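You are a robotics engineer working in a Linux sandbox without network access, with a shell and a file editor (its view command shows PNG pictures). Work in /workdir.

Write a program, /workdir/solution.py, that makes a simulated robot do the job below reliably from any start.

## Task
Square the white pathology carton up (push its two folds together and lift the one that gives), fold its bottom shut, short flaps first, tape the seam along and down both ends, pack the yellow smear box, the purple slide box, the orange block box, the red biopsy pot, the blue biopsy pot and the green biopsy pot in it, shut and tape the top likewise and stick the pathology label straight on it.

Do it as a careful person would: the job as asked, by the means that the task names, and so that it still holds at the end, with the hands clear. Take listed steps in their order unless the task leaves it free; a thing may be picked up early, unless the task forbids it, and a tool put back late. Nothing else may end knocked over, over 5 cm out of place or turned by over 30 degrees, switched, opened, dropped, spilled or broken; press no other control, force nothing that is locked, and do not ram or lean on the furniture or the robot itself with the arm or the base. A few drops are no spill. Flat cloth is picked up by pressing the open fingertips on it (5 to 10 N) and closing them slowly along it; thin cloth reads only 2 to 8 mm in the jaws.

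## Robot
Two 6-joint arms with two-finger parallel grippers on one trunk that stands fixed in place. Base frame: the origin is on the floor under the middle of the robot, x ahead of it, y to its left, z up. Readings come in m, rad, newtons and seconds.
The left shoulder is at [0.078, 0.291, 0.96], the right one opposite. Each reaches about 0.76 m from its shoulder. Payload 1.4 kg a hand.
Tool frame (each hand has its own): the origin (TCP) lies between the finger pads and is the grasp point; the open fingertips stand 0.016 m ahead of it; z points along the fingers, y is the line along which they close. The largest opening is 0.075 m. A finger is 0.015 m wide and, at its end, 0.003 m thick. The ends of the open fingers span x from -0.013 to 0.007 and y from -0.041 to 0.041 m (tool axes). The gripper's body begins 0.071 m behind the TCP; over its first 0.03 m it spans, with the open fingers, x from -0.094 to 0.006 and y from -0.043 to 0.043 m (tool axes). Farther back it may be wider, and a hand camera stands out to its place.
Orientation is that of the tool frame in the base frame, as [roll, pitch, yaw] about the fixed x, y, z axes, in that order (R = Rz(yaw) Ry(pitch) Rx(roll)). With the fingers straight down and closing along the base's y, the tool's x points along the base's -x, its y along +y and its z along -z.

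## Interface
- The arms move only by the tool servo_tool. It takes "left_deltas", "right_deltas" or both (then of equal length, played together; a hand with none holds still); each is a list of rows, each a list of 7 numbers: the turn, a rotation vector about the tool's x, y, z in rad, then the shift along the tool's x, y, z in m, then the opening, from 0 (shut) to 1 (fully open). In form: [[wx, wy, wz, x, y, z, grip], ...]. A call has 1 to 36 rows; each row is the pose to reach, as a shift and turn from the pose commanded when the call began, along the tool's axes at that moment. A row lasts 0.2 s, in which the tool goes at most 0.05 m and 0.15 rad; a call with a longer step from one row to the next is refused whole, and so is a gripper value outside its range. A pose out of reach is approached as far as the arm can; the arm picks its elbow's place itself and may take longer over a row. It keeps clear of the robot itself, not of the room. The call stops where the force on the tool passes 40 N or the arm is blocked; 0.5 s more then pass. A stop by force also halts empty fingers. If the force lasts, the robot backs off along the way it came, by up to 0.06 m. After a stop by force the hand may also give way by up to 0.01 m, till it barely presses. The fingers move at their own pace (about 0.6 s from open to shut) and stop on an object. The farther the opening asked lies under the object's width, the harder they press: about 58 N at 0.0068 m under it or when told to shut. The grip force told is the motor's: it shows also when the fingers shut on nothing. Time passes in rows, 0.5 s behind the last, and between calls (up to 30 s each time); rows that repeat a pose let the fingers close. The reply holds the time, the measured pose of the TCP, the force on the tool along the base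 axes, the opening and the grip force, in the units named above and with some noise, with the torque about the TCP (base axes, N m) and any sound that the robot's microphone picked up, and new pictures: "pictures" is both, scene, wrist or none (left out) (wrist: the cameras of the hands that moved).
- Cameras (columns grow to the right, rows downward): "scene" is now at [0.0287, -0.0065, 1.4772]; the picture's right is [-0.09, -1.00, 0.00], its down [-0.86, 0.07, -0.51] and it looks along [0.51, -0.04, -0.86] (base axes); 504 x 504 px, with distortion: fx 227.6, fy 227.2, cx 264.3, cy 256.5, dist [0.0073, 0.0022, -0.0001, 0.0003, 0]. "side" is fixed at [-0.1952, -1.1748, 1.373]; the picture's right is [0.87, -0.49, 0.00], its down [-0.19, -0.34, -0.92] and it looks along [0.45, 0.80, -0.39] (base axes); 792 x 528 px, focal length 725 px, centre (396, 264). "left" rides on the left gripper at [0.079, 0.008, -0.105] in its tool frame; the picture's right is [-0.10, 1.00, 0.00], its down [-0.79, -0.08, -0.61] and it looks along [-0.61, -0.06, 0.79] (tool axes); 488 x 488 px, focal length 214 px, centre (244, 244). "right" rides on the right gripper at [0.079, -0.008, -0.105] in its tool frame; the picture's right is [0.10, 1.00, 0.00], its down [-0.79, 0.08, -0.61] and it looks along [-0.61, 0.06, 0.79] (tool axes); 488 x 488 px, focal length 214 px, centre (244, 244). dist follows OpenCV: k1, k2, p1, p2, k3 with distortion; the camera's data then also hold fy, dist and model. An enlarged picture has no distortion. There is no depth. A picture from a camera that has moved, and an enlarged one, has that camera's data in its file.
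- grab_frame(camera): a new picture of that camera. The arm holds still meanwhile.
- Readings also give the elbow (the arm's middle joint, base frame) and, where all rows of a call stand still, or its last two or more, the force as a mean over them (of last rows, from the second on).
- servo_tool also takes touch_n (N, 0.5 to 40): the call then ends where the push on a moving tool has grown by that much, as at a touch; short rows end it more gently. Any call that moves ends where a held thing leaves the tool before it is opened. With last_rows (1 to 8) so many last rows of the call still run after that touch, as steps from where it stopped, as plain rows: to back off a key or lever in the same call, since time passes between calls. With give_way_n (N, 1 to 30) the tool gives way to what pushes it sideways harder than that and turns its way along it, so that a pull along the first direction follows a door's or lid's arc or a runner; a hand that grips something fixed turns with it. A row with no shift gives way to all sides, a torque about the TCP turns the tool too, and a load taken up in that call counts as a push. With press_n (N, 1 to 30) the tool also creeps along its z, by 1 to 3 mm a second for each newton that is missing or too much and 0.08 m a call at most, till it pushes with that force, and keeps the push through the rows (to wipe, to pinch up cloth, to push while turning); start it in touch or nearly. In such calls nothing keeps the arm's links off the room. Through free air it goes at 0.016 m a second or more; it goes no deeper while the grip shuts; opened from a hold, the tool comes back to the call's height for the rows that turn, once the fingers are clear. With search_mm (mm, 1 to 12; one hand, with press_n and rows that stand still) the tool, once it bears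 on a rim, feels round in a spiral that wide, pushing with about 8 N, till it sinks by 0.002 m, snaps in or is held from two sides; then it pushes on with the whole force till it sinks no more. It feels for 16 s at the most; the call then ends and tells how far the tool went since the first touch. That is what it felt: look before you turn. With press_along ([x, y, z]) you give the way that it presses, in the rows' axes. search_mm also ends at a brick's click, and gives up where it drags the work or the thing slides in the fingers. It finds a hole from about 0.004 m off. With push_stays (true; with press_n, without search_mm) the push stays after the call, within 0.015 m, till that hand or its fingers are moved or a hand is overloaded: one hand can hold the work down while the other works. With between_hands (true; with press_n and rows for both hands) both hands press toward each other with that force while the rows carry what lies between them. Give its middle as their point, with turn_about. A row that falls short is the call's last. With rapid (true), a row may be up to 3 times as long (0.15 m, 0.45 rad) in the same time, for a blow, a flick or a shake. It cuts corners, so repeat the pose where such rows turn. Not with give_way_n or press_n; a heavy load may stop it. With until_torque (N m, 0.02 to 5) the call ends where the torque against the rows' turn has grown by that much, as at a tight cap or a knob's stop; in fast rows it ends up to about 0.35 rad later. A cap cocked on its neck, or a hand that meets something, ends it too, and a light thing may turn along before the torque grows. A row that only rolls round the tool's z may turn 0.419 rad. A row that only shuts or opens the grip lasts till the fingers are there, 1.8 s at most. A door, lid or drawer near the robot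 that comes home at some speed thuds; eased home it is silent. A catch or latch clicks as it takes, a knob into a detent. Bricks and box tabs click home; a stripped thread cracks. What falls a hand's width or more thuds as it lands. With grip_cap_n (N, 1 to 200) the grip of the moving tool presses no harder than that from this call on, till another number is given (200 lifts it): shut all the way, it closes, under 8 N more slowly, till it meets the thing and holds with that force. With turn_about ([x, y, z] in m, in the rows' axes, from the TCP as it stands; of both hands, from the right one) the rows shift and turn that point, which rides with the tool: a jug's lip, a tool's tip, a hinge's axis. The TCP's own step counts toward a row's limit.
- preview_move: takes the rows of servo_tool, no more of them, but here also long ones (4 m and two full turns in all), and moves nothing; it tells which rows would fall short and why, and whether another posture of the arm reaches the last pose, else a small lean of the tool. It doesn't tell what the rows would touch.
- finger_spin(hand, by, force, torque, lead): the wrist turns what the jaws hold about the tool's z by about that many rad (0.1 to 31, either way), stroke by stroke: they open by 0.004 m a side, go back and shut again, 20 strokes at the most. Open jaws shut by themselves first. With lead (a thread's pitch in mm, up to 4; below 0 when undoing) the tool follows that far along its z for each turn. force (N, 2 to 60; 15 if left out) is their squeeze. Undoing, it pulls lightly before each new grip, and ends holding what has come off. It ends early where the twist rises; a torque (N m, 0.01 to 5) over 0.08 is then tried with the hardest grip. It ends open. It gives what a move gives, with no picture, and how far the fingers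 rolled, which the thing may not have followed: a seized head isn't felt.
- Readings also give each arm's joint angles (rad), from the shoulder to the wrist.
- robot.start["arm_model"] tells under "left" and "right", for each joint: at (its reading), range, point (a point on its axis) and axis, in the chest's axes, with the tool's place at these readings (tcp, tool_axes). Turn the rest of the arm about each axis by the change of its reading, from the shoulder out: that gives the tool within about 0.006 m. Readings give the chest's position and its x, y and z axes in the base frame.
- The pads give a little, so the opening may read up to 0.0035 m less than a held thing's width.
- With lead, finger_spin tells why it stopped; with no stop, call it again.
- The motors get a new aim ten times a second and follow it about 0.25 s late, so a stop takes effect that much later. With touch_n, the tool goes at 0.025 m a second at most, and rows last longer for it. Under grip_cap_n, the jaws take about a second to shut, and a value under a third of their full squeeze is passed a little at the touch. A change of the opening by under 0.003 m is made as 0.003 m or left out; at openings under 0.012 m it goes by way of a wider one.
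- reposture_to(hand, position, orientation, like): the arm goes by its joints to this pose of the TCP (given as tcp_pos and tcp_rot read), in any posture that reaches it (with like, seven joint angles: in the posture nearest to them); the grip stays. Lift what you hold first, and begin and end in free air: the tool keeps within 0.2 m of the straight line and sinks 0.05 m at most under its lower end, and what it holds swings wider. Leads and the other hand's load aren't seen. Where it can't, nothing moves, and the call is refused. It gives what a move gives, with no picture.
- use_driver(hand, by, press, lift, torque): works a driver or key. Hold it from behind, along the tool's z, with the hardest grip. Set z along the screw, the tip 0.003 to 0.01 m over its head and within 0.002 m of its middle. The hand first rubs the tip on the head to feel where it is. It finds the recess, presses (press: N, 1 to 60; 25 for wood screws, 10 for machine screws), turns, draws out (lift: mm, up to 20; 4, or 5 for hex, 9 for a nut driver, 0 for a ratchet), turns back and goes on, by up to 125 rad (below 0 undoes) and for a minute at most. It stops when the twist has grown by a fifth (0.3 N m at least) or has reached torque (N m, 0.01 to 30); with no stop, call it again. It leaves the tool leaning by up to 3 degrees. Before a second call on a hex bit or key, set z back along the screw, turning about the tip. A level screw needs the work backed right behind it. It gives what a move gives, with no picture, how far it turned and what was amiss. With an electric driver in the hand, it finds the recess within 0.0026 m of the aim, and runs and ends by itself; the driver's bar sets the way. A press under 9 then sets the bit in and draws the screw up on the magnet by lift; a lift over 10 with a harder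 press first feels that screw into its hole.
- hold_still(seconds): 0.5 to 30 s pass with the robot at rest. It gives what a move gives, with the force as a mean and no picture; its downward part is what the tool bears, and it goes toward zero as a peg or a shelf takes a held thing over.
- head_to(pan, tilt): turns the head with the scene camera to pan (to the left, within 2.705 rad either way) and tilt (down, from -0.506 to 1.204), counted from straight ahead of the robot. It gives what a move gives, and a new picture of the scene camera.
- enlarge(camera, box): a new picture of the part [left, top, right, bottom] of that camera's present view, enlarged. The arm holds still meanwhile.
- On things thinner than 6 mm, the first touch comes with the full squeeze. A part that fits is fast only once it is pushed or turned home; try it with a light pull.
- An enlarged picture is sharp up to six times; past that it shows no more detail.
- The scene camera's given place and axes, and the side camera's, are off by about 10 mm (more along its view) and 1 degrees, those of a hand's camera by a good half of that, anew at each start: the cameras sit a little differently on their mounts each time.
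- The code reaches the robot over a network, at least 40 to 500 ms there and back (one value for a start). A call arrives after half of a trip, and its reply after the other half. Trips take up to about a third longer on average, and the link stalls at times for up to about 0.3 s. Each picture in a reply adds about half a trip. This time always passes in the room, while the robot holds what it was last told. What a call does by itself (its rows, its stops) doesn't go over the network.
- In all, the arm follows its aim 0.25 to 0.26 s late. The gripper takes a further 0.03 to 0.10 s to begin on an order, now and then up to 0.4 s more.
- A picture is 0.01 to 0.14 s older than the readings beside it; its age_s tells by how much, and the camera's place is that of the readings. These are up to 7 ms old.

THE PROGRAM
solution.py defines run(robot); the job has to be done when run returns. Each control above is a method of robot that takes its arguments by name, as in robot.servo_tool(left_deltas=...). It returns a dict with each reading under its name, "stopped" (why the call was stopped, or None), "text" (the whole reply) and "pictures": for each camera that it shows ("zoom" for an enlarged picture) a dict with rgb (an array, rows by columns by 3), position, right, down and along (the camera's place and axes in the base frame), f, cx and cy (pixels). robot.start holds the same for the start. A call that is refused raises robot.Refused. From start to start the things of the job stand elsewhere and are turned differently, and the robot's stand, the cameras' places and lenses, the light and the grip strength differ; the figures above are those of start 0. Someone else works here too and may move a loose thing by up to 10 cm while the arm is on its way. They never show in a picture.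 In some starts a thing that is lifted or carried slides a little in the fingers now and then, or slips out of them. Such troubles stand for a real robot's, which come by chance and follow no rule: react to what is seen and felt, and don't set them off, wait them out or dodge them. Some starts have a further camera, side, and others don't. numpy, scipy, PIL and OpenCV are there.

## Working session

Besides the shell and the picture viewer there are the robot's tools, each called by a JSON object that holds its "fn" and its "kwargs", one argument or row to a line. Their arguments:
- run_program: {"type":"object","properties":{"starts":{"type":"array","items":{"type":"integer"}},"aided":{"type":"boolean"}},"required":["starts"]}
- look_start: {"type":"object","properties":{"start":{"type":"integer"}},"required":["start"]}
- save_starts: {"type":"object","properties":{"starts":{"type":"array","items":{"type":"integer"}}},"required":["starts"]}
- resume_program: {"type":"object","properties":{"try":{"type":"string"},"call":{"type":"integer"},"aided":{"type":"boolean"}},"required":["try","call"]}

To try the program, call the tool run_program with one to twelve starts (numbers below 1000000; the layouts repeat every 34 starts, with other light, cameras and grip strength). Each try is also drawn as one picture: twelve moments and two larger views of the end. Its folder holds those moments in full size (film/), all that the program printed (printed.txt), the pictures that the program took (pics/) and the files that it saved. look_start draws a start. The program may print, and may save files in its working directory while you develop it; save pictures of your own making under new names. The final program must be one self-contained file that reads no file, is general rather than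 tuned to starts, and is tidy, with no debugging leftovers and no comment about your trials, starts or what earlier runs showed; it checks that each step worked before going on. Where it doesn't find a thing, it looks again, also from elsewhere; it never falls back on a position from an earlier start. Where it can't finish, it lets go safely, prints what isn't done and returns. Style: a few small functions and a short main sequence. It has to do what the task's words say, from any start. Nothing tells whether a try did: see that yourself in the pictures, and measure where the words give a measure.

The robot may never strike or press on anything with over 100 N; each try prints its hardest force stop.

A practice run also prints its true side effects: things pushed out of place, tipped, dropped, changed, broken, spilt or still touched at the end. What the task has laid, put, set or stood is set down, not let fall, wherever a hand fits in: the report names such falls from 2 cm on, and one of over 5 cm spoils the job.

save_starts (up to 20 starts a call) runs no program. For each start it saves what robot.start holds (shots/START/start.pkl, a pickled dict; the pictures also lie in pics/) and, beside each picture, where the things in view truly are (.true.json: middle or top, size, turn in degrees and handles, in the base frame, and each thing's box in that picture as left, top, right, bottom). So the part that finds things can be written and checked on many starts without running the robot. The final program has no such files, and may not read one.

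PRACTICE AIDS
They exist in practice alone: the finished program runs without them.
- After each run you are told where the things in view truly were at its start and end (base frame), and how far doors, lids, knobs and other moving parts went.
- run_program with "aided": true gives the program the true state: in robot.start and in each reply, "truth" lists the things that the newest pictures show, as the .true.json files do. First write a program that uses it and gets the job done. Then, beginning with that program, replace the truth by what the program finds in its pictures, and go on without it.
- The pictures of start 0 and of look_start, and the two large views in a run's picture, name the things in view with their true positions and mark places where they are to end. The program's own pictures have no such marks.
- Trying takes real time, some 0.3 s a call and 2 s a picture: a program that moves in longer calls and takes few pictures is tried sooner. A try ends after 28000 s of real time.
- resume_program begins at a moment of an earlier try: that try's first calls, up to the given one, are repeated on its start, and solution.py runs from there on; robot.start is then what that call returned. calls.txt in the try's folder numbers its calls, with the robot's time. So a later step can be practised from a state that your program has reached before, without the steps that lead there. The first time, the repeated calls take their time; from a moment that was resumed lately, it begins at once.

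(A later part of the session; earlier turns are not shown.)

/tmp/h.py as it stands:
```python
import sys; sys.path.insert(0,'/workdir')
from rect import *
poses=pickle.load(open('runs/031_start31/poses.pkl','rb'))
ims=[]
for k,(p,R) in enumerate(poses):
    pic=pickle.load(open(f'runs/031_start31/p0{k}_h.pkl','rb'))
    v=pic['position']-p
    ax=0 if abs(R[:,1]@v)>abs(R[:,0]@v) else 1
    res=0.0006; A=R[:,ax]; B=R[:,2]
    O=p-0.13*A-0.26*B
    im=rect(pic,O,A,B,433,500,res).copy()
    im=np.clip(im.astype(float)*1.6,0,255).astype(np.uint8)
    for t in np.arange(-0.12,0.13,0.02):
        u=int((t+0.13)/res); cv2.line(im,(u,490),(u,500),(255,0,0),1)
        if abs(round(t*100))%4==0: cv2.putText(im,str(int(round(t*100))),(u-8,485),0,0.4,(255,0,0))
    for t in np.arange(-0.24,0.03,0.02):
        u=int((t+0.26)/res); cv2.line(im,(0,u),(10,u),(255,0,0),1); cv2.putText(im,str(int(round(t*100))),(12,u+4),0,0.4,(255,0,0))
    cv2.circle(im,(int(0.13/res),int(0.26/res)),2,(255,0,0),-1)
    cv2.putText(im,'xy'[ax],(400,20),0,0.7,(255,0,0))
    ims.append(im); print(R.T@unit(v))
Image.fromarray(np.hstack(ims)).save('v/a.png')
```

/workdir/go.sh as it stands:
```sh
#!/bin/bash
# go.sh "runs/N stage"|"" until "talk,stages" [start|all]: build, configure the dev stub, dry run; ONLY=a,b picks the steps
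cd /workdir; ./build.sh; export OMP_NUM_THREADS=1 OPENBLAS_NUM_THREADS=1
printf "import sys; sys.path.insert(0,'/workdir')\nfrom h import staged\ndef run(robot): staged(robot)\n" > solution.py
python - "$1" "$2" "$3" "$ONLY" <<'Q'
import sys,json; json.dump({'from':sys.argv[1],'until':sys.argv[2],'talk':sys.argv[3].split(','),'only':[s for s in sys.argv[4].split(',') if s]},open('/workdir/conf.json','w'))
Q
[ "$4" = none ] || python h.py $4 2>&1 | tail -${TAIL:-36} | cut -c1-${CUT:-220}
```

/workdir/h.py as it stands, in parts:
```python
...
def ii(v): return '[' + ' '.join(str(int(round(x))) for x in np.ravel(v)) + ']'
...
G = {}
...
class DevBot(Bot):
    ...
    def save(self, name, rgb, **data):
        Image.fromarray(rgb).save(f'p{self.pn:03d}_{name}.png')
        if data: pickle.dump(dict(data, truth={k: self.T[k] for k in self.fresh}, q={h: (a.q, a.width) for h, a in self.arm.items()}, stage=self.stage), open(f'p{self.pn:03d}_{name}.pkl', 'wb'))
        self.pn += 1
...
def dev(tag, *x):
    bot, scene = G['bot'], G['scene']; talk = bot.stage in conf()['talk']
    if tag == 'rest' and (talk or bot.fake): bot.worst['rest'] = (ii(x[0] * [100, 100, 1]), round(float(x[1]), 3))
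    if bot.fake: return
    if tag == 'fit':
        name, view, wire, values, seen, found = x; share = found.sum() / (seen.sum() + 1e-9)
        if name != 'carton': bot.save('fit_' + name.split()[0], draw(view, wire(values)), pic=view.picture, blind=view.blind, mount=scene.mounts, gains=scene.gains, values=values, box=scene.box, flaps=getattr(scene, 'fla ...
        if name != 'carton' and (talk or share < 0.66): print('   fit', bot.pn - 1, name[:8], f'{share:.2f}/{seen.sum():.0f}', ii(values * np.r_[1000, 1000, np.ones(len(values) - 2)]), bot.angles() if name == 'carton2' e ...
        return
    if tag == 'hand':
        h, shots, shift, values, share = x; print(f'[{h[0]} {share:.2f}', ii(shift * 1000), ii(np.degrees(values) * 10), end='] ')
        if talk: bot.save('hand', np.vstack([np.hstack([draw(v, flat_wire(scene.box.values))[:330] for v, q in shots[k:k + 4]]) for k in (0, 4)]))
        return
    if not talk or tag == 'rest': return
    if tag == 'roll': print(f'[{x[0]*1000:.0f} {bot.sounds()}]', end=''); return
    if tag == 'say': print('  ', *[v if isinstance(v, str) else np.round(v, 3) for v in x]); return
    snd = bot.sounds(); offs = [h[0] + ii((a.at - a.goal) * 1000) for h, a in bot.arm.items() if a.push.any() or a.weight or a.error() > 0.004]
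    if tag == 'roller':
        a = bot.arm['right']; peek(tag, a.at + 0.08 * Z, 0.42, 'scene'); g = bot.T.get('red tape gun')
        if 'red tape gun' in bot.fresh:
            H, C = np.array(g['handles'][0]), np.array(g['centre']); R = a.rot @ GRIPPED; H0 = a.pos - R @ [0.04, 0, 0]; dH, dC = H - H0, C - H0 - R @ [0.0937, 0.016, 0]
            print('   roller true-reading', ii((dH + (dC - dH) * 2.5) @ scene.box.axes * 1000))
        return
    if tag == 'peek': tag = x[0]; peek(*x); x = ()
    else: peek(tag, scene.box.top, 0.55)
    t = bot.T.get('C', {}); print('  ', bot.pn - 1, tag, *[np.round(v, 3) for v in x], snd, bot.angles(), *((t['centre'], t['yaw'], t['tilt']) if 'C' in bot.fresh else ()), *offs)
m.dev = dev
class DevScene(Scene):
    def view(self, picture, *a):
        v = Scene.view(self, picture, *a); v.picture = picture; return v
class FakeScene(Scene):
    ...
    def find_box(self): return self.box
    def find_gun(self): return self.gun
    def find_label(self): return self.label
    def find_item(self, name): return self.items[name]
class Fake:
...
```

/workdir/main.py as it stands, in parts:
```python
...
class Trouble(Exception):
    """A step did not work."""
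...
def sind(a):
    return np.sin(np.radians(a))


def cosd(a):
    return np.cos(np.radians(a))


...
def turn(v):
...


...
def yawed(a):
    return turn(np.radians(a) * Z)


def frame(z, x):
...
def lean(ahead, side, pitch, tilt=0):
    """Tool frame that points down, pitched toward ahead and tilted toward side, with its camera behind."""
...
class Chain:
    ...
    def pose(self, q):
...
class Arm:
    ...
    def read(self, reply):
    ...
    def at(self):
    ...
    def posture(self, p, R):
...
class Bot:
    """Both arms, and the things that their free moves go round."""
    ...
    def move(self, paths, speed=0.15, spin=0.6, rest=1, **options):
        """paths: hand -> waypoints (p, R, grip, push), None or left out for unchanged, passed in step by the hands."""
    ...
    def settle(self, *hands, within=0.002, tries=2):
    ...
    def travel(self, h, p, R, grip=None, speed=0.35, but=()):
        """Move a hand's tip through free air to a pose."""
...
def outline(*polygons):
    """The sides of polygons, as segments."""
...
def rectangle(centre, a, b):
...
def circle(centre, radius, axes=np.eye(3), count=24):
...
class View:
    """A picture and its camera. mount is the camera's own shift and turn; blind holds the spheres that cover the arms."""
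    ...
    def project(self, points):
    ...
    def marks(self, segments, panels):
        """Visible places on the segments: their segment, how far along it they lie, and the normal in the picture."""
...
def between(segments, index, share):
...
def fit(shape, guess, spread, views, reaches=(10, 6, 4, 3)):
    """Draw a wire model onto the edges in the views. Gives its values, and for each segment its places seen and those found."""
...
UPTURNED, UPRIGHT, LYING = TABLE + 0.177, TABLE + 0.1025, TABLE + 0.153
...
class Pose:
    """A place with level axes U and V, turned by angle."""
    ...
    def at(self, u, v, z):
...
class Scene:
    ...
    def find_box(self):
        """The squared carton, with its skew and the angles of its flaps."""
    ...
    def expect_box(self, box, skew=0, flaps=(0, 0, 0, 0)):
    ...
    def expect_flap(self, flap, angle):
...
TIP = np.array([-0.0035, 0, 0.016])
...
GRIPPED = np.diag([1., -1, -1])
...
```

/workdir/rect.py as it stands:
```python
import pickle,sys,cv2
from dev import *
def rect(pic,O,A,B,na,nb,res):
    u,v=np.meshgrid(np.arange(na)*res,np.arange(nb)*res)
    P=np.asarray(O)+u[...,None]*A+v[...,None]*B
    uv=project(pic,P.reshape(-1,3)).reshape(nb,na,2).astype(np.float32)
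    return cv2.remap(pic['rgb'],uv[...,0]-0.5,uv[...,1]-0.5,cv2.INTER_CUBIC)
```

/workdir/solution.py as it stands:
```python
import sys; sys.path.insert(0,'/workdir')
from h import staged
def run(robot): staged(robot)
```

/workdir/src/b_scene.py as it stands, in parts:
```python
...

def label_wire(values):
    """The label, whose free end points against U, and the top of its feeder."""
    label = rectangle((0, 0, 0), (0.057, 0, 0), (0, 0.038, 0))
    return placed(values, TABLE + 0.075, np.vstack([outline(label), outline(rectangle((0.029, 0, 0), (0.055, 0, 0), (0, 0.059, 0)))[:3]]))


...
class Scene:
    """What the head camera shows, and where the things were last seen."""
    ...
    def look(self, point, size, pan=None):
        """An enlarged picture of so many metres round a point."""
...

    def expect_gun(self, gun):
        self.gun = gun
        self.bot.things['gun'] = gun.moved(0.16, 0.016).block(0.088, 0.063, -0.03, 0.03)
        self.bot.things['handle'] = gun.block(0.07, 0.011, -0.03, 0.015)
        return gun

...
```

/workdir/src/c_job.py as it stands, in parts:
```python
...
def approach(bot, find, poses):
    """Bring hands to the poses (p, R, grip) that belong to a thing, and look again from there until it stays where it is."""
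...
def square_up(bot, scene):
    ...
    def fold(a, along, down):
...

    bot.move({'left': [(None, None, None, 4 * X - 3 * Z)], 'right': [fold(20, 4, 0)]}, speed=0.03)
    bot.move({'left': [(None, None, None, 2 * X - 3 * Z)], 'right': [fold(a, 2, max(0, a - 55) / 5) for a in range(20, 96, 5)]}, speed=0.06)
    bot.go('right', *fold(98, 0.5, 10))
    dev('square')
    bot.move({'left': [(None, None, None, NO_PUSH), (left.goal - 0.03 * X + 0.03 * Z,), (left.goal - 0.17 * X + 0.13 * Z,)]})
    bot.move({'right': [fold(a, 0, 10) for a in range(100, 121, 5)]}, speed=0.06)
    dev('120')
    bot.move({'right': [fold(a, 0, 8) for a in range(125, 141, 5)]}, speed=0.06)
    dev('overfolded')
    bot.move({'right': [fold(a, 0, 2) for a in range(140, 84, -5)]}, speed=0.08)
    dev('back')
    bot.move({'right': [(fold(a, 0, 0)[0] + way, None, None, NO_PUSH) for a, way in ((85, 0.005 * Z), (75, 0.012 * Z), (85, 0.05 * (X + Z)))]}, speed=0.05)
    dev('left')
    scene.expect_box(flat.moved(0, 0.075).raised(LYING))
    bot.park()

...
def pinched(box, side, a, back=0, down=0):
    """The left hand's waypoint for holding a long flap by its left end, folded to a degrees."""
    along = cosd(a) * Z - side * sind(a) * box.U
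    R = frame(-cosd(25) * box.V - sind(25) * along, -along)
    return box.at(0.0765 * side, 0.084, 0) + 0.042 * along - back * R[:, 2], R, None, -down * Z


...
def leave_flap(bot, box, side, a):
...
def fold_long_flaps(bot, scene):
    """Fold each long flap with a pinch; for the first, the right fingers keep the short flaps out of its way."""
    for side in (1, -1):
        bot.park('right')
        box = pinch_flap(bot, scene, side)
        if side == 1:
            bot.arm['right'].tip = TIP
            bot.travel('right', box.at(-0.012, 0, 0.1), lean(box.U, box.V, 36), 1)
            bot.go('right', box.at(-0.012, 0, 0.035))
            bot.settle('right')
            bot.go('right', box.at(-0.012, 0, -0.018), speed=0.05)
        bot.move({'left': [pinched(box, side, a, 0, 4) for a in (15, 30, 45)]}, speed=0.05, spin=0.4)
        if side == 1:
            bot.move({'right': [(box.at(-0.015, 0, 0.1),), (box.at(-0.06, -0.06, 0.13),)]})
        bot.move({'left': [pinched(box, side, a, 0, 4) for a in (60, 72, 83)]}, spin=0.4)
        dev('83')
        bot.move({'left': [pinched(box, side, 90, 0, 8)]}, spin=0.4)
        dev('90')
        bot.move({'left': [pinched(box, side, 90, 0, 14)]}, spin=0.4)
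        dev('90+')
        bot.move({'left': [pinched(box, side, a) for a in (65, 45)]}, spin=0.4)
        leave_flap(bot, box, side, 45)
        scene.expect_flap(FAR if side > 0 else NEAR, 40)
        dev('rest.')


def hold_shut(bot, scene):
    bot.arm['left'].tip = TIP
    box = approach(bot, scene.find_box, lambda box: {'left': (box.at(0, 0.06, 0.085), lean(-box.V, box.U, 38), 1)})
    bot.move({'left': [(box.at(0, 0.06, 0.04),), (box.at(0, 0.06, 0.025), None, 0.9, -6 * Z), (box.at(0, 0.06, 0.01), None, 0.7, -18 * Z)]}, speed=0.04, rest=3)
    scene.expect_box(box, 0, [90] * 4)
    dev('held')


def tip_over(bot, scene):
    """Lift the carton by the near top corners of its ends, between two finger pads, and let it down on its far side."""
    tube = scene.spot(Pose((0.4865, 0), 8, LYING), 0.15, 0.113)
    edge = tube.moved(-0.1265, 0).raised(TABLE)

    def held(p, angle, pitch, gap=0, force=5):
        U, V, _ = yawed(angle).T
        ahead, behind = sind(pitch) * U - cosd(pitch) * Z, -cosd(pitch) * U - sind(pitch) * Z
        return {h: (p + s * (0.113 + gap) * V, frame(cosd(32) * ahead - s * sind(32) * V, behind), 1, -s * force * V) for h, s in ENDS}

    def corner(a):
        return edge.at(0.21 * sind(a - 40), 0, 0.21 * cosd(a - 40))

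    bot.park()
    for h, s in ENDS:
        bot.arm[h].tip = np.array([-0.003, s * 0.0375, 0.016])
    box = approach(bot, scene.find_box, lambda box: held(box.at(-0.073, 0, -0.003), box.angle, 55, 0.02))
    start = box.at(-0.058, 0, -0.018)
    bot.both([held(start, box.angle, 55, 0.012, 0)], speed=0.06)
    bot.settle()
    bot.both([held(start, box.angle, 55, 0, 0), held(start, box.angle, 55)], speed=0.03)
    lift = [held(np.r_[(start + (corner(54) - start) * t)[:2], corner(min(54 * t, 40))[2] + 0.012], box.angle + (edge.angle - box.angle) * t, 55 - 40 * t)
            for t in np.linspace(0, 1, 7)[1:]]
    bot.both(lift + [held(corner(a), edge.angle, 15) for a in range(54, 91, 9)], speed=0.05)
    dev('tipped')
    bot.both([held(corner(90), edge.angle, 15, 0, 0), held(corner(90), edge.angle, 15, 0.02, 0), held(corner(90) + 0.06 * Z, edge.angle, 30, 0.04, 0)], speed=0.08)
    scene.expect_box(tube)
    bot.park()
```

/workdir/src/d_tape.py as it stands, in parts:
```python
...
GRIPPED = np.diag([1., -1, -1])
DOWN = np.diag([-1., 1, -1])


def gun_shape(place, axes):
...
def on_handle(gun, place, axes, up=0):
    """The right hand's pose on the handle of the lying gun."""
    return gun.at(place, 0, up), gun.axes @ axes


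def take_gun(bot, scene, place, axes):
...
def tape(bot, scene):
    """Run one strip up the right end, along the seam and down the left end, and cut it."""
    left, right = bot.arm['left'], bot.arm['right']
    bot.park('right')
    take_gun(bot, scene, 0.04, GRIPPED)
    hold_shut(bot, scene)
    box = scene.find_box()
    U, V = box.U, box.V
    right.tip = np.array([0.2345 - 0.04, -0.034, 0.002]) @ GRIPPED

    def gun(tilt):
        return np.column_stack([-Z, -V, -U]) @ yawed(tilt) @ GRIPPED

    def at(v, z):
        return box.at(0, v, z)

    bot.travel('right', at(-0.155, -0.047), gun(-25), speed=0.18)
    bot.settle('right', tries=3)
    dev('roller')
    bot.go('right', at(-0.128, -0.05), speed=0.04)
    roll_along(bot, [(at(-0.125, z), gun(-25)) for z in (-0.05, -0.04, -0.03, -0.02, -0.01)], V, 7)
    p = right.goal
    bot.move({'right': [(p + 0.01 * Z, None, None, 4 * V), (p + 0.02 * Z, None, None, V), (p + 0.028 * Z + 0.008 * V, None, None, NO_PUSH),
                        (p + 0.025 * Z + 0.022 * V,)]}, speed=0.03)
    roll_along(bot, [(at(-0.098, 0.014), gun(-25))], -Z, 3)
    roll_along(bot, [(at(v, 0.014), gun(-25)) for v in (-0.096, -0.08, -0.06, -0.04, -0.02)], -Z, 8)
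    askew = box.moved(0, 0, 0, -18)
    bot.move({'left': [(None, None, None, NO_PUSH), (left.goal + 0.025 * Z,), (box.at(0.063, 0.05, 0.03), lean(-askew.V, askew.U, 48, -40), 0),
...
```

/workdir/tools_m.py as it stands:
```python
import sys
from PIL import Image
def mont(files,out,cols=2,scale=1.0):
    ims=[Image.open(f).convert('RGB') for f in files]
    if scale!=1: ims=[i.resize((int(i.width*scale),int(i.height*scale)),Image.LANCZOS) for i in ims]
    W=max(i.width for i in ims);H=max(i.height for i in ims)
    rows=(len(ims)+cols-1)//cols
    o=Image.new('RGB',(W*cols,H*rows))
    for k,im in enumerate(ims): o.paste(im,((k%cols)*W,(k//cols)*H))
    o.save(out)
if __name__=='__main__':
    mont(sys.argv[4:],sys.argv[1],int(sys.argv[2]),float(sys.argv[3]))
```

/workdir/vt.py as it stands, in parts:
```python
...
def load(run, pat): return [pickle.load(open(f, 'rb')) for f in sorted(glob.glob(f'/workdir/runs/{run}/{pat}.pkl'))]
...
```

```bash
cd /workdir; export OMP_NUM_THREADS=1; cat > s5.py <<'E'
from h import *
bot=Bot(type('R',(),{'start':pickle.load(open('shots/31/start.pkl','rb'))})); L=bot.arm['left']; L.tip=TIP
def pin(box,side,a,e,back=0,v=.088,r=.045):
    along = cosd(a) * Z - side * sind(a) * box.U
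    R = frame(-cosd(e) * box.V - sind(e) * along, -along)
    return box.at(0.0765 * side, v, 0) + r * along - back * R[:, 2], R
lo,hi=L.chain.low.copy(),L.chain.high.copy(); L.chain.low=lo-.6; L.chain.high=hi+.6
def sl(p,R):
    q=L.posture(p,R)
    if q is None: return '  -- '
    s=np.minimum(q-lo,hi-q); return f'{np.degrees(s.min()):3.0f}j{s.argmin()}'
for c in ((.508,-.016,55),(.53,-.016,55),(.52,-.04,55),(.54,-.04,55),(.508,-.016,65),(.508,-.016,45),(.53,-.03,65)):
    box=Pose(c,c[2],UPRIGHT)
    print(c,' | '.join(' '.join(sl(*pin(box,s,a,e,b)) for s,a,b in ((1,0,.06),(1,84,0),(1,45,.06),(-1,0,.06),(-1,84,0),(-1,45,.06))) for e in (10,25,35)))
E
python s5.py
```

```text
(0.508, -0.016, 55)  15j2 -20j3  -6j3  15j2 -20j3  -6j3 |  28j2  -9j3  22j2  29j2  -9j3  21j2 |  41j2   0j3  33j2  41j2  -0j3  32j2
(0.53, -0.016, 55)  18j3 -16j3  -2j3  17j3 -15j3  -2j3 |  33j2  -6j3  25j2  32j2  -5j3  26j2 |  46j2   3j3  36j2  44j2   4j3  38j2
(0.52, -0.04, 55)  18j3 -14j3  -1j3  19j3 -15j3  -1j3 |  33j2  -3j3  28j2  35j2  -5j3  26j2 |  45j2   6j3  39j2  47j2   3j3  37j2
(0.54, -0.04, 55)  19j3 -11j3   2j3  20j3 -11j3   2j3 |  37j2  -1j3  31j2  37j2  -1j3  31j2 |  50j2   8j3  42j2  50j2   7j3  42j2
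(0.508, -0.016, 65)  10j2 -15j3  -0j3  23j3 -21j3  -4j3 |  24j2  -1j3  29j2  37j2 -14j3  19j2 |  37j2  10j3  37j4  49j2  -7j3  27j2
(0.508, -0.016, 45)  23j3 -21j3  -4j3  10j2 -15j3  -1j3 |  37j2 -14j3  19j2  24j2  -2j3  29j2 |  49j2  -7j3  27j2  37j2  10j3  37j4
(0.53, -0.03, 65)  16j3  -9j3   4j3  25j3 -15j3   0j3 |  30j2   3j3  35j2  42j2  -8j3  25j2 |  43j2  14j3  38j4  55j2  -1j3  33j2
```

```bash
cd /workdir; python - <<'E'
p='src/c_job.py'; s=open(p).read()
a=s.index("        bot.move({'left': [pinched(box, side, a, 0, 4) for a in (60, 72, 83)]}"); b=s.index("        leave_flap(bot, box, side, 45)")
s=s[:a]+"""        bot.move({'left': [pinched(box, side, a, 0, 6) for a in (60, 72, 84)]}, spin=0.4, rest=40)
        dev('84')
        bot.move({'left': [pinched(box, side, a) for a in (65, 45)]}, spin=0.4)
"""+s[b:]
s=s.replace("""    R = frame(-cosd(25) * box.V - sind(25) * along, -along)
    return box.at(0.0765 * side, 0.084, 0) + 0.042 * along""","""    R = turn(np.radians(10) * (a / 84) ** 3 * box.U) @ frame(-cosd(27) * box.V - sind(27) * along, -along)
    return box.at(0.0765 * side, 0.086, 0) + 0.045 * along""")
s=s.replace("scene.expect_flap(FAR if side > 0 else NEAR, 40)","scene.expect_flap(FAR if side > 0 else NEAR, 43)")
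a=s.index("def hold_shut"); b=s.index("def tip_over")
s=s[:a]+'''def hold_shut(bot, scene):
    """Press both long flaps shut with the open left fingers, one on each."""
    arm = bot.arm['left']

    def over(box, z, grip=1, force=0, share=1):
        middle = 0.038 * (sind(scene.flaps[NEAR]) - sind(scene.flaps[FAR])) - 0.06 * sind(0)
        return box.at(share * middle, 0.06, z), lean(-box.V, box.U, 38), grip, -force * Z

    arm.tip = TIP
    for _ in range(3):
        box = approach(bot, scene.find_box, lambda box: {'left': over(box, 0.08)})
        bot.move({'left': [over(box, 0.066)]}, speed=0.04)
        bot.settle('left', within=0.001)
        bot.move({'left': [over(box, 0.04), over(box, 0.025, 0.9, 6, 0.5), over(box, 0.01, 0.7, 18, 0)]}, speed=0.04, rest=3)
        scene.expect_box(box, 0, [90] * 4)
        dev('held')
        box = scene.find_box()
        if min(scene.flaps[[FAR, NEAR]]) > 75:
            return box
        bot.move({'left': [(None, None, None, NO_PUSH), (arm.goal + 0.1 * Z,)]}, speed=0.06)
        scene.expect_box(box, 0, [43, 88] * 2)
    raise Trouble('the long flaps do not shut')


'''.replace(" - 0.06 * sind(0)","")+s[b:]
s=s.replace("""    bot.move({'right': [fold(a, 0, 8) for a in range(125, 141, 5)]}, speed=0.06)""","""    bot.move({'right': [fold(a, 0, 8) for a in range(125, 141, 5)]}, speed=0.06, rest=30)""")
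open(p,'w').write(s)
p='src/d_tape.py'; s=open(p).read()
s=s.replace("""    hold_shut(bot, scene)
    box = scene.find_box()
""","""    box = hold_shut(bot, scene)
""")
open(p,'w').write(s)
E
python - <<'E'
import numpy as np,sys
sys.path.insert(0,'/workdir')
from scipy.spatial.transform import Rotation as R
print(R.from_rotvec([np.radians(10),0,0]).apply([0,-1,0]))
E
./go.sh "runs/085_start31 shift" gunback "longs,tape" 31; ./go.sh "runs/085_start31 shift" tape "longs,tape" none
```

```text
[ 0.         -0.98480775 -0.17364818]
== longs lgap=0.021@fold_lon:1145 lslack=0.527@fold_lon:1148 rgap=0.056@fold_lon:1144 rslack=0.252@fold_lon:1147 0.3s
== tape rgap=0.015@roll_alo:1287 rslack=0.257@lay_gun:1249 detour=1.2@lay_gun:1245 lgap=0.03@tape:1331 lslack=0.547@tape:1341 0.7s
== tipover lgap=0.077@tip_over:1198 lslack=0.507@tip_over:1198 rgap=0.078@tip_over:1200 rslack=0.16@tip_over:1198 0.3s
== stand2 detour=1.2@stand_up:1043 rgap=0.081@stand_up:1044 rslack=0.277@stand_up:1046 0.2s
== shorts2 lgap=0.007@plough:1081 lslack=0.454@plough:1083 rgap=-0.005@plough:1081 rslack=0.507@plough:1083 detour=1.1@plough:1074 0.7s
== shift2 lgap=0.057@pinch_fl:1117 lslack=0.574@leave_fl:1123 0.1s
== longs2 lgap=0.021@fold_lon:1145 lslack=0.237@fold_lon:1148 rgap=0.055@fold_lon:1144 rslack=0.63@fold_lon:1147 0.2s
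== tape2 rgap=0.015@roll_alo:1287 rslack=0.235@roll_alo:1287 detour=1.0@hold_shu:1166 lgap=0.049@tape:1331 lslack=0.547@tape:1341 0.6s
== gunback rgap=0.048@lay_gun:1247 rslack=0.777@lay_gun:1249 0.2s
```

{"fn": "resume_program", "kwargs": {
  "try": "runs/085_start31",
  "call": 248,
  "aided": true
}}

```text
start 31: the program ran to its end; ended at 709 s after 145 calls; force stops 0; side effects: none; picture: runs/087_start31/film.png
truly, at the start (base frame, m): white pathology carton middle [0.418, -0.034, 0.742], turned -77.0 degrees; yellow smear box middle [0.347, 0.215, 0.755], turned 24.0 degrees; white pathology carton inside top [0.375, -0.044, 0.818], turned -77.0 degrees; purple slide box middle [0.283, 0.373, 0.759], turned 25.0 degrees; orange block box middle [0.315, 0.294, 0.761], turned 18.0 degrees; red biopsy pot middle [0.371, 0.408, 0.765], turned 22.0 degrees; blue biopsy pot middle [0.403, 0.33, 0.765], turned 22.0 degrees; green biopsy pot middle [0.435, 0.251, 0.765], turned 22.0 degrees; pathology label middle [0.34, -0.571, 0.815], turned -72.0 degrees; specimen tray middle [0.352, 0.309, 0.746], turned 22.0 degrees; white pathology carton left bottom flap middle [0.328, -0.019, 0.748], turned to 0.0 degrees (shut 90.0, open 0.0); white pathology carton front bottom flap middle [0.332, -0.054, 0.742], turned to 0.0 degrees (shut 90.0, open 0.0); white pathology carton left wall middle [0.41, 0.0, 0.748], turned to 2.0 degrees (shut 90.0, open 0.0); white pathology carton back bottom flap middle [0.366, -0.2, 0.751], turned to 0.0 degrees (shut 90.0, open 0.0); white pathology carton back wall middle [0.453, -0.18, 0.751], turned to 178.0 degrees (shut 90.0, open 0.0); white pathology carton left top flap middle [0.493, 0.02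, 0.748], turned to 0.0 degrees (shut 90.0, open 0.0)
truly, at the end (base frame, m): white pathology carton middle [0.476, -0.109, 0.866], turned -35.0 degrees; yellow smear box middle [0.347, 0.215, 0.755], turned 24.0 degrees; white pathology carton inside top [0.519, -0.046, 0.911], turned -35.0 degrees; purple slide box middle [0.283, 0.373, 0.759], turned 25.0 degrees; orange block box middle [0.315, 0.294, 0.761], turned 18.0 degrees; red biopsy pot middle [0.371, 0.408, 0.765], turned 22.0 degrees; blue biopsy pot middle [0.403, 0.33, 0.765], turned 22.0 degrees; green biopsy pot middle [0.435, 0.251, 0.765], turned 22.0 degrees; pathology label middle [0.34, -0.571, 0.815], turned -72.0 degrees; red tape gun middle [0.349, -0.31, 0.769], turned 54.0 degrees; label feeder middle [0.365, -0.564, 0.777], turned -72.0 degrees; white pathology carton front top flap middle [0.476, -0.109, 0.778], turned to 0.8 degrees (shut 90.0, open 0.0); white pathology carton front bottom flap middle [0.497, -0.079, 0.928], turned to 74.2 degrees (shut 90.0, open 0.0); pink patient top middle [0.607, -0.603, 0.784], its own corners (two of the hem, then the upper outer ends) [[0.616, -0.697, 0.744], [0.588, -0.593, 0.742], [0.736, -0.684, 0.752], [0.548, -0.672, 0.741]], the middle of its top edge [0.64, -0.493, 0.744], 12% lying open; white pathology carton right bottom flap middle [0.576, -0.088, 0.913], turned to 89.9 degrees (shut 90.0, open 0.0); white pathology carton right wall middle [0.609, -0.108, 0.866], turned to 92.4 degrees (shut 90.0, open 0.0)
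truly, parts that move: white pathology carton left bottom flap turns from 90 (shut) to 0 (open) degrees: 0 at the start, 0 to 96.2 on the way, 89.9 at the end; white pathology carton front bottom flap turns from 90 (shut) to 0 (open) degrees: 0 at the start, -1.1 to 90.3 on the way, 74.2 at the end; white pathology carton left wall turns from 90 (shut) to 0 (open) degrees: 2 at the start, 2 to 92.5 on the way, 92.4 at the end; white pathology carton back bottom flap turns from 90 (shut) to 0 (open) degrees: 0 at the start, -0.8 to 90.3 on the way, 78.8 at the end; white pathology carton back wall turns from 90 (shut) to 0 (open) degrees: 178 at the start, 87.5 to 178 on the way, 87.6 at the end; white pathology carton left top flap turns from 90 (shut) to 0 (open) degrees: 0 at the start, 0 to 0 on the way, 0 at the end; white pathology carton right bottom flap turns from 90 (shut) to 0 (open) degrees: 76.4 at the start, 76.4 to 90 on the way, 89.9 at the end; white pathology carton right wall turns from 90 (shut) to 0 (open) degrees: 87.3 at the start, 87.3 to 92.5 on the way, 92.4 at the end
   fit 0 carton2 0.93/409 [504 -21 55 -2 -4 80 1 75] bbf=-1 bw=93 fbf=-1 lbf=80 ltf=0 lw=87 rbf=76
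   fit 1 carton2 0.91/411 [504 -22 55 -3 -2 80 1 75] bbf=-1 bw=93 fbf=-1 lbf=80 ltf=0 lw=87 rbf=76
   2 84  bbf=80 bw=88 fbf=-1 lbf=90 ltf=0 lw=92 rbf=89 [0.472, -0.098, 0.866] -35.0 90 l[0 -4 2] r[-1 -3 13]
   3 rest.  bbf=45 bw=88 fbf=-1 lbf=88 ltf=0 lw=92 rbf=84 [0.469, -0.096, 0.866] -36.0 90 l[3 -4 6] r[-1 -3 13]
   fit 4 carton2 0.80/328 [506 -31 54 4 42 85 1 82] bbf=45 bw=88 fbf=-1 lbf=88 ltf=0 lw=92 rbf=84
   fit 5 carton2 0.83/282 [506 -31 54 3 42 84 1 82] bbf=45 bw=88 fbf=-1 lbf=88 ltf=0 lw=92
   6 84  bbf=43 bw=90 fbf=82 lbf=89 ltf=0 lw=90 rbf=89 [0.47, -0.104, 0.866] -35.0 90 l[2 0 -1] r[-3 2 -5]
   7 rest.  bbf=43 bw=91 fbf=46 lbf=88 ltf=0 lw=89 rbf=88 [0.468, -0.103, 0.866] -35.0 90 l[3 -2 5] r[-3 2 -5]
== longs 293
   fit 8 tape gun 0.85/150 [301 -395 54] 
   fit 9 tape gun 0.97/119 [298 -394 54] 
   fit 10 tape gun 0.95/121 [299 -393 54] 
   fit 11 tape gun 0.84/150 [301 -395 54] 
   fit 12 carton2 0.83/381 [511 -41 55 0 41 88 46 88] fbf=46 ftf=0 rtf=-0 rw=89
   fit 13 carton2 0.85/280 [510 -41 55 -1 39 91 46 -18] bbf=43 bw=91 fbf=46 lbf=88 lw=89 rbf=88
   14 held  bbf=90 bw=91 fbf=90 lbf=90 lw=89 rbf=90 [0.467, -0.104, 0.866] -35.0 90 l[-4 2 -10] r[3 -2 0]
   fit 15 carton2 0.89/264 [509 -41 55 0 90 93 89 42] bbf=90 bw=91 fbf=90 lbf=90 ltf=0 lw=89 rbf=90
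   roller true-reading [17 5 -3]
[-4 ][-4 ][-3 ][-3 ][-3 ][-0 ][3 ][3 ][3 ][3 ][3 ]   17 beside  bbf=90 bw=91 fbf=90 lbf=90 lw=89 rbf=90 [0.467, -0.104, 0.866] -35.0 90 l[-3 2 -3] r[-3 0 0]
[3 ][2 ][1 rip][-0 ][-1 ][7 ]   roller true-reading [18 10 -2]
[13 ][18 ][17 ][17 ][17 ][17 ]   19 rolled  bbf=90 bw=91 fbf=79 lbf=90 lw=89 rbf=90 [0.467, -0.104, 0.866] -35.0 90 l[-5 2 -4] r[0 1 1]
   20 cut 42  bbf=90 bw=91 fbf=79 lbf=90 lw=89 rbf=90 [0.468, -0.105, 0.866] -35.0 90 l[-5 2 -4] r[-1 -1 -3]
   21 cut 34  bbf=90 bw=88 fbf=79 lbf=90 lw=92 rbf=90 [0.475, -0.11, 0.866] -35.0 90 l[-4 2 -4] r[2 0 5]
   22 cut 26  bbf=90 bw=88 fbf=78 lbf=90 lw=92 rbf=90 [0.475, -0.11, 0.866] -35.0 90 l[-4 2 -4] r[4 7 12]
   23 cut 18  bbf=90 bw=88 fbf=78 lbf=90 lw=92 rbf=90 [0.476, -0.109, 0.866] -35.0 90 l[-4 3 -4] r[4 12 17]
   24 taped  bbf=90 bw=88 fbf=74 lbf=90 lw=92 rbf=90 [0.476, -0.109, 0.866] -35.0 90 l[-5 2 -4] r[5 -16 -11]
== tape 393
```

```bash
cd /workdir; python tools_m.py v/a.png 3 0.62 runs/087_start31/p01[6789]*.png runs/087_start31/p02[24]*.png
```

```text
(no output)
```

View /workdir/v/a.png

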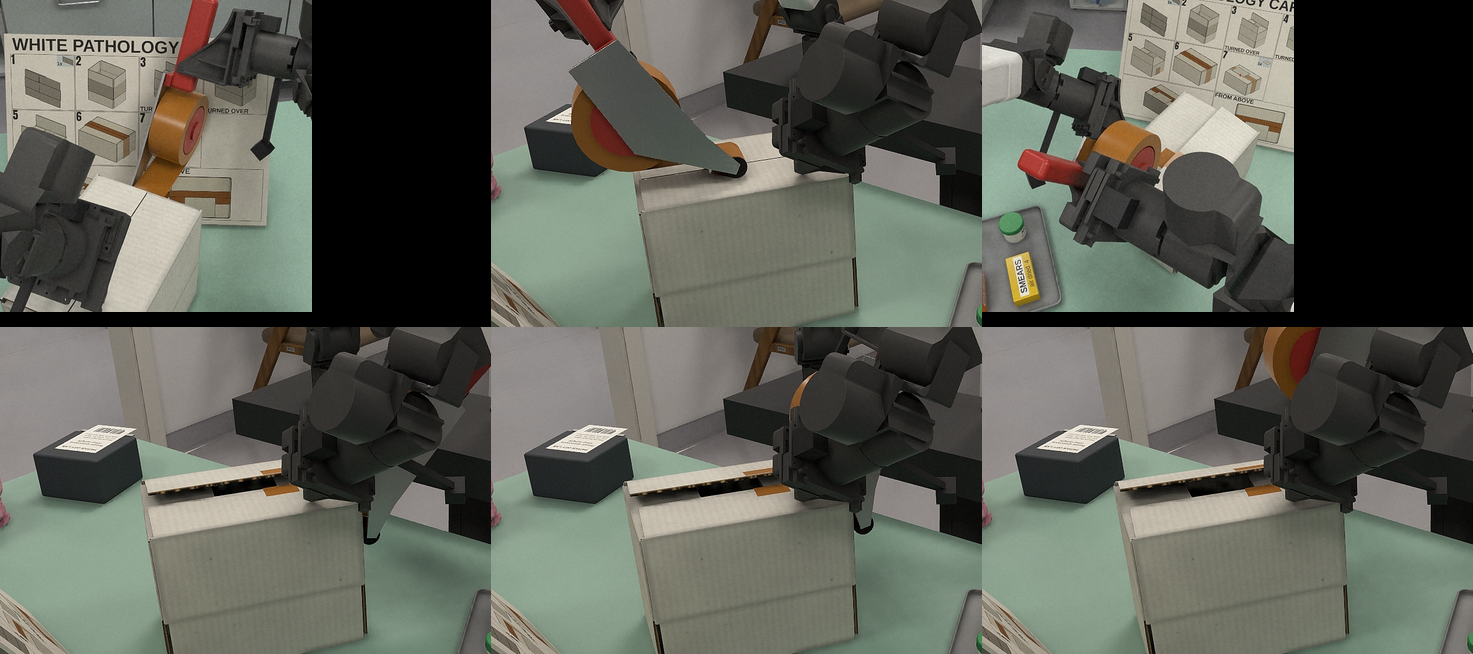

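```bash
cd /workdir; export OMP_NUM_THREADS=1; cat > t18.py <<'E'
from h import *
def prism(base, height):
    base=np.asarray(base,float); top=base+height*Z
    return np.array([[a,b,b+height*Z,a+height*Z] for a,b in outline(base)]), base, top
def held_wire():
    sides,low,high=prism(circle(np.array([.128,.026,-.022]),.054,count=20),.05)
    hs,hl,hh=prism(rectangle((.007,0,-.013),(.0645,0,0),(0,.0105,0)),.026)
    rs,rl,rh=prism(circle(np.array([.2345,-.034,-.022]),.0125,count=8),.05)
    plate=np.array([(.06,.022,-.028),(.06,-.022,-.028),(.235,-.047,-.028),(.245,-.025,-.028),(.13,.03,-.028)])
    return np.vstack([outline(low,high,circle(np.array([.128,.026,.028]),.037)),outline(*hs),outline(rl,rh),outline(plate)]),np.vstack([sides,hs,rs,[hh]])
ims=[]
for f,run in (('runs/087_start31/p016_roller.pkl','087_start31/ck_longs'),):
    d=pickle.load(open(f,'rb')); bot,scene=pickle.load(open(f'runs/{run}.pkl','rb')); arm=bot.arm['right']; p,R=arm.chain.pose(d['q']['right'][0])
    v=View(d['pic'],d['mount']['scene']); g=d['truth']['red tape gun']; G_=R@GRIPPED
    print(ii((np.array(g['handles'][0])-p)@G_*1000),ii((np.array(g['centre'])-p)@G_*1000),g)
    def shape(x):
        A=G_@turn(x[3:]); S,P=held_wire(); return [p+G_@x[:3]+(a-[.04,0,0])@A.T for a in (S,P)]
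    x,s,f_=fit(shape,np.zeros(6),[.004,.001,.003,.02,.08,.02],[v],(24,16,10,6,4,3)); print(ii(x[:3]*1000),np.degrees(x[3:]),f_.sum()/s.sum())
    for y in (0*x,x):
        big=cv2.resize(v.rgb[:400,120:440].astype(np.uint8),None,fx=2,fy=2,interpolation=cv2.INTER_CUBIC); S,P=shape(y); i,s,n=v.marks(S,P)
        for u in (v.project(between(S,i,s))-[120,0]+.5)*2: cv2.circle(big,tuple(u.astype(int)),2,(0,0,255),-1)
        ims.append(big)
Image.fromarray(np.hstack(ims)).save('v/a.png')
E
python t18.py
```

```text
[-36 -1 -3] [58 14 -8] {'name': 'red tape gun', 'centre': [0.724, -0.176, 0.965], 'size': [0.307, 0.125, 0.058], 'yaw': 138.0, 'tilt': 93, 'foot_top_z': [0.799, 1.132], 'handles': [[0.744, -0.196, 1.056]]}
[5 0 -4] [-1.541  4.351  0.16 ] 0.6834170854271356
```

View /workdir/v/a.png

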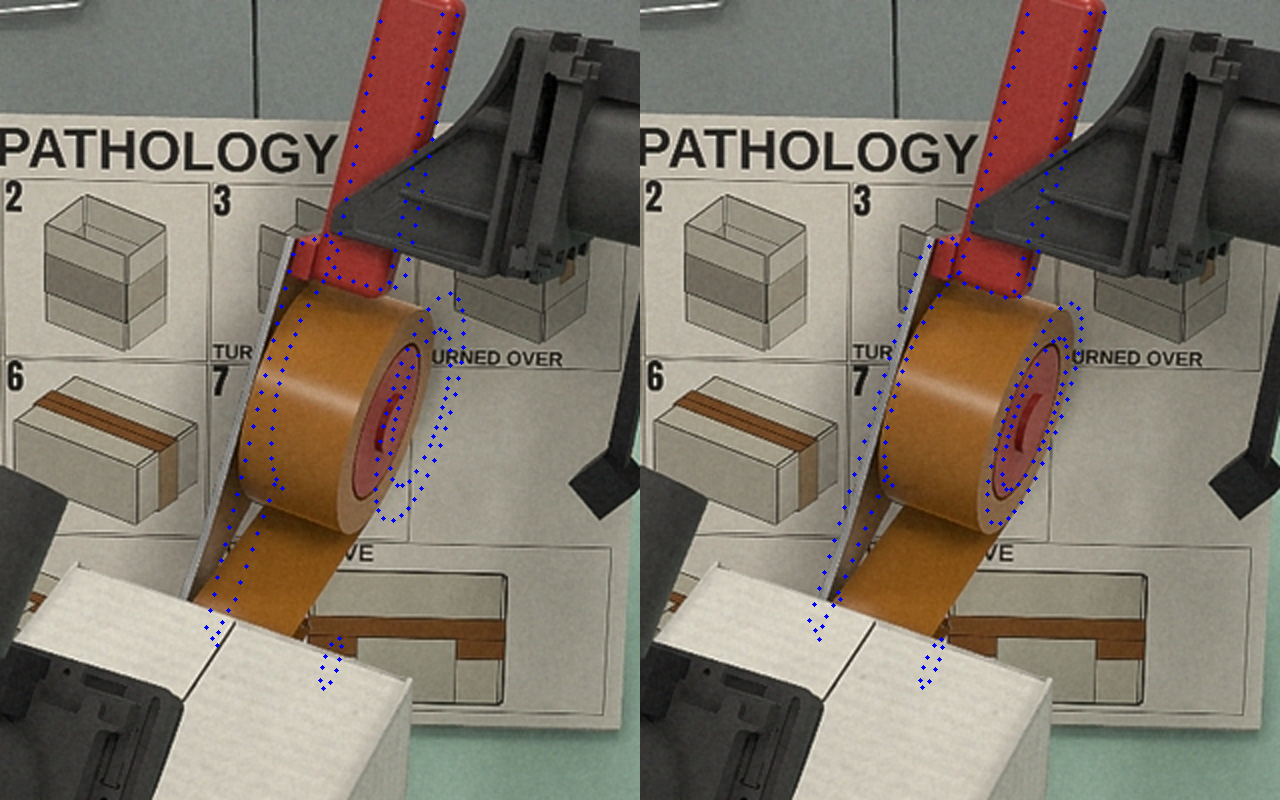

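```bash
cd /workdir; python - <<'E'
p='src/b_scene.py'; s=open(p).read()
s=s.replace('''def label_wire''','''def held_gun_wire():
    """The tape gun from any side, in its own axes: the roll, its hub, the handle and the tape that runs to the roller."""
    roll, handle = circle(np.array([0.128, 0.026, 0]), 0.055, count=20), rectangle((0.007, 0, 0), (0.0645, 0, 0), (0, 0.0105, 0))
    sides = np.array([[a - z * Z, b - z * Z, b + z * Z, a + z * Z] for ring, z in ((roll, 0.024), (handle, 0.014)) for a, b in outline(ring)])
    tape = rectangle((0.18, -0.037, 0), (0.05, -0.009, 0), 0.024 * Z)
    hub = circle(np.array([0.128, 0.026, 0.025]), 0.037)
    return np.vstack([outline(roll - 0.024 * Z, roll + 0.024 * Z, hub, *sides[-4:]), outline(tape)[::2]]), sides


def label_wire''')
s=s.replace('''    def expect_gun(self''','''    def sight_gun(self, place, axes):
        """Where the middle of the held gun's handle is in the tool's axes, and how the gun's axes lie in them."""
        arm = self.bot.arm['right']

        def hold(values):
            lie = axes.T @ turn(values[3:])
            return axes.T @ values[:3] - place * lie[:, 0], lie

        def wire(values):
            middle, lie = hold(values)
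            return [arm.pos + (middle + part @ lie.T) @ arm.rot.T for part in held_gun_wire()]

        view = self.look(wire(np.zeros(6))[0].mean((0, 1)), 0.4)
        fits = [fit(wire, (0, 0, 0, 0, droop, 0), [0.005, 0.002, 0.003, 0.015, 0.06, 0.02], [view], (14, 9, 6, 4, 3)) for droop in (0, 0.07, 0.14, 0.21)]
        values, seen, found = max(fits, key=lambda result: result[2].sum())
        dev('fit', 'held', view, wire, values, seen, found)
        if found.sum() < 0.5 * (seen.sum() + 4):
            raise Trouble('the tape gun is not in the hand')
        return hold(values)

    def expect_gun(self''')
open(p,'w').write(s)
p='src/d_tape.py'; s=open(p).read()
s=s.replace("return gun.at(place, 0, up), gun.axes @ axes","return gun.at(place, 0, up - 0.004), gun.axes @ axes")
s=s.replace("""    take_gun(bot, scene, 0.04, GRIPPED)
    box = hold_shut(bot, scene)
    U, V = box.U, box.V
    right.tip = np.array([0.2345 - 0.04, -0.034, 0.002]) @ GRIPPED

    def gun(tilt):
        return np.column_stack([-Z, -V, -U]) @ yawed(tilt) @ GRIPPED
""","""    box = hold_shut(bot, scene)
    take_gun(bot, scene, 0.04, GRIPPED)
    U, V = box.U, box.V
    right.tip, lie = GRIPPED @ (ROLLER - [0.04, 0, 0]), GRIPPED

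    def gun(tilt):
        return np.column_stack([-Z, -V, -U]) @ yawed(tilt) @ lie.T
""")
s=s.replace("""    bot.travel('right', at(-0.155, -0.047), gun(-25), speed=0.18)
    bot.settle('right', tries=3)
    dev('roller')
""","""    bot.travel('right', at(-0.155, 0.03), gun(-25), speed=0.18)
    middle, lie = scene.sight_gun(0.04, GRIPPED)
    right.tip = middle + lie @ ROLLER
    dev('roller')
    bot.move({'right': [(at(-0.155, 0.02), gun(-25)), (at(-0.155, -0.047),)]}, speed=0.1)
    bot.settle('right', tries=3)
""")
s=s.replace("DOWN = np.diag([-1., 1, -1])\n","DOWN = np.diag([-1., 1, -1])\nROLLER = np.array([0.2345, -0.034, 0])\n")
open(p,'w').write(s)
p='h.py'; s=open(p).read()
s=s.replace("""R = a.rot @ GRIPPED; H0 = a.pos - R @ [0.04, 0, 0]; dH, dC = H - H0, C - H0 - R @ [0.0937, 0.016, 0]
            print('   roller true-reading', ii((dH + (dC - dH) * 2.5) @ scene.box.axes * 1000))""","""mid, lie = G['hold']; R = a.rot @ lie; H0 = a.pos + a.rot @ mid; dH, dC = H - H0, C - H0 - R @ [0.0937, 0.016, 0]
            print('   true-model H, C, roller', *[ii(d @ scene.box.axes * 1000) for d in (dH, dC, dH + (dC - dH) * 2.5)])""")
s=s.replace("class DevScene(Scene):\n","class DevScene(Scene):\n    def sight_gun(self, *a): G['hold'] = Scene.sight_gun(self, *a); return G['hold']\n")
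s=s.replace("    def find_gun(self): return self.gun\n","    def find_gun(self): return self.gun\n    def sight_gun(self, place, axes): lie = axes.T @ turn([0, 0.06, 0]); return -place * lie[:, 0], lie\n")
s=s.replace("ii(values * np.r_[1000, 1000, np.ones(len(values) - 2)])","ii(values * (np.r_[1000, 1000, np.ones(len(values) - 2)] if name != 'held' else 1000))")
open(p,'w').write(s)
E
./go.sh "runs/087_start31 longs" tape2 "tape" 31; ./go.sh "runs/087_start31 longs" tape "tape" none
```

```text
FAIL tape tape:1339 the right hand cannot reach [ 0.632 -0.121  0.947] call 302
```

```bash
cd /workdir; sed -i "s/bot.travel('right', at(-0.155, 0.03), gun(-25), speed=0.18)/bot.travel('right', at(-0.18, -0.01), gun(-25), speed=0.18)/; s/\[(at(-0.155, 0.02), gun(-25)), (at(-0.155, -0.047),)\]/[(at(-0.155, -0.047), gun(-25))]/" src/d_tape.py; ./go.sh "runs/087_start31 longs" tape2 "tape" 31; ./go.sh "runs/087_start31 longs" tape "tape" none
```

```text
FAIL tape tape:1339 the right hand cannot reach [ 0.652 -0.136  0.907] call 302
```

```bash
cd /workdir; sed -i "s/bot.travel('right', at(-0.18, -0.01), gun(-25), speed=0.18)/bot.travel('right', box.at(-0.1, -0.17, -0.01), gun(-25), speed=0.18)/; s/bot.move({'right': \[(at(-0.155, -0.047), gun(-25))\]}, speed=0.1)/bot.go('right', at(-0.155, -0.047), gun(-25), speed=0.1)/" src/d_tape.py; ./go.sh "runs/087_start31 longs" tape2 "tape" 31; ./go.sh "runs/087_start31 longs" tape "tape" none
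```

```text
== tape detour=1.2@lay_gun:1275 lgap=0.031@tape:1364 lslack=0.555@tape:1374 rgap=0.028@roll_alo:1317 rslack=0.257@lay_gun:1279 0.7s
== tipover lgap=0.073@tip_over:1227 lslack=0.498@tip_over:1227 rgap=0.078@tip_over:1229 rslack=0.145@tip_over:1227 0.3s
== stand2 detour=1.2@stand_up:1072 rgap=0.081@stand_up:1073 rslack=0.277@stand_up:1075 0.2s
== shorts2 lgap=0.007@plough:1110 lslack=0.454@plough:1112 rgap=-0.005@plough:1110 rslack=0.507@plough:1112 detour=1.1@plough:1103 0.7s
== shift2 lgap=0.057@pinch_fl:1146 lslack=0.574@leave_fl:1152 0.1s
== longs2 lgap=0.021@fold_lon:1174 lslack=0.237@fold_lon:1177 rgap=0.055@fold_lon:1173 rslack=0.63@fold_lon:1176 0.2s
== tape2 detour=1.0@hold_shu:1195 lgap=0.047@tape:1364 lslack=0.547@tape:1374 rgap=0.028@roll_alo:1317 rslack=0.257@lay_gun:1279 0.6s
```

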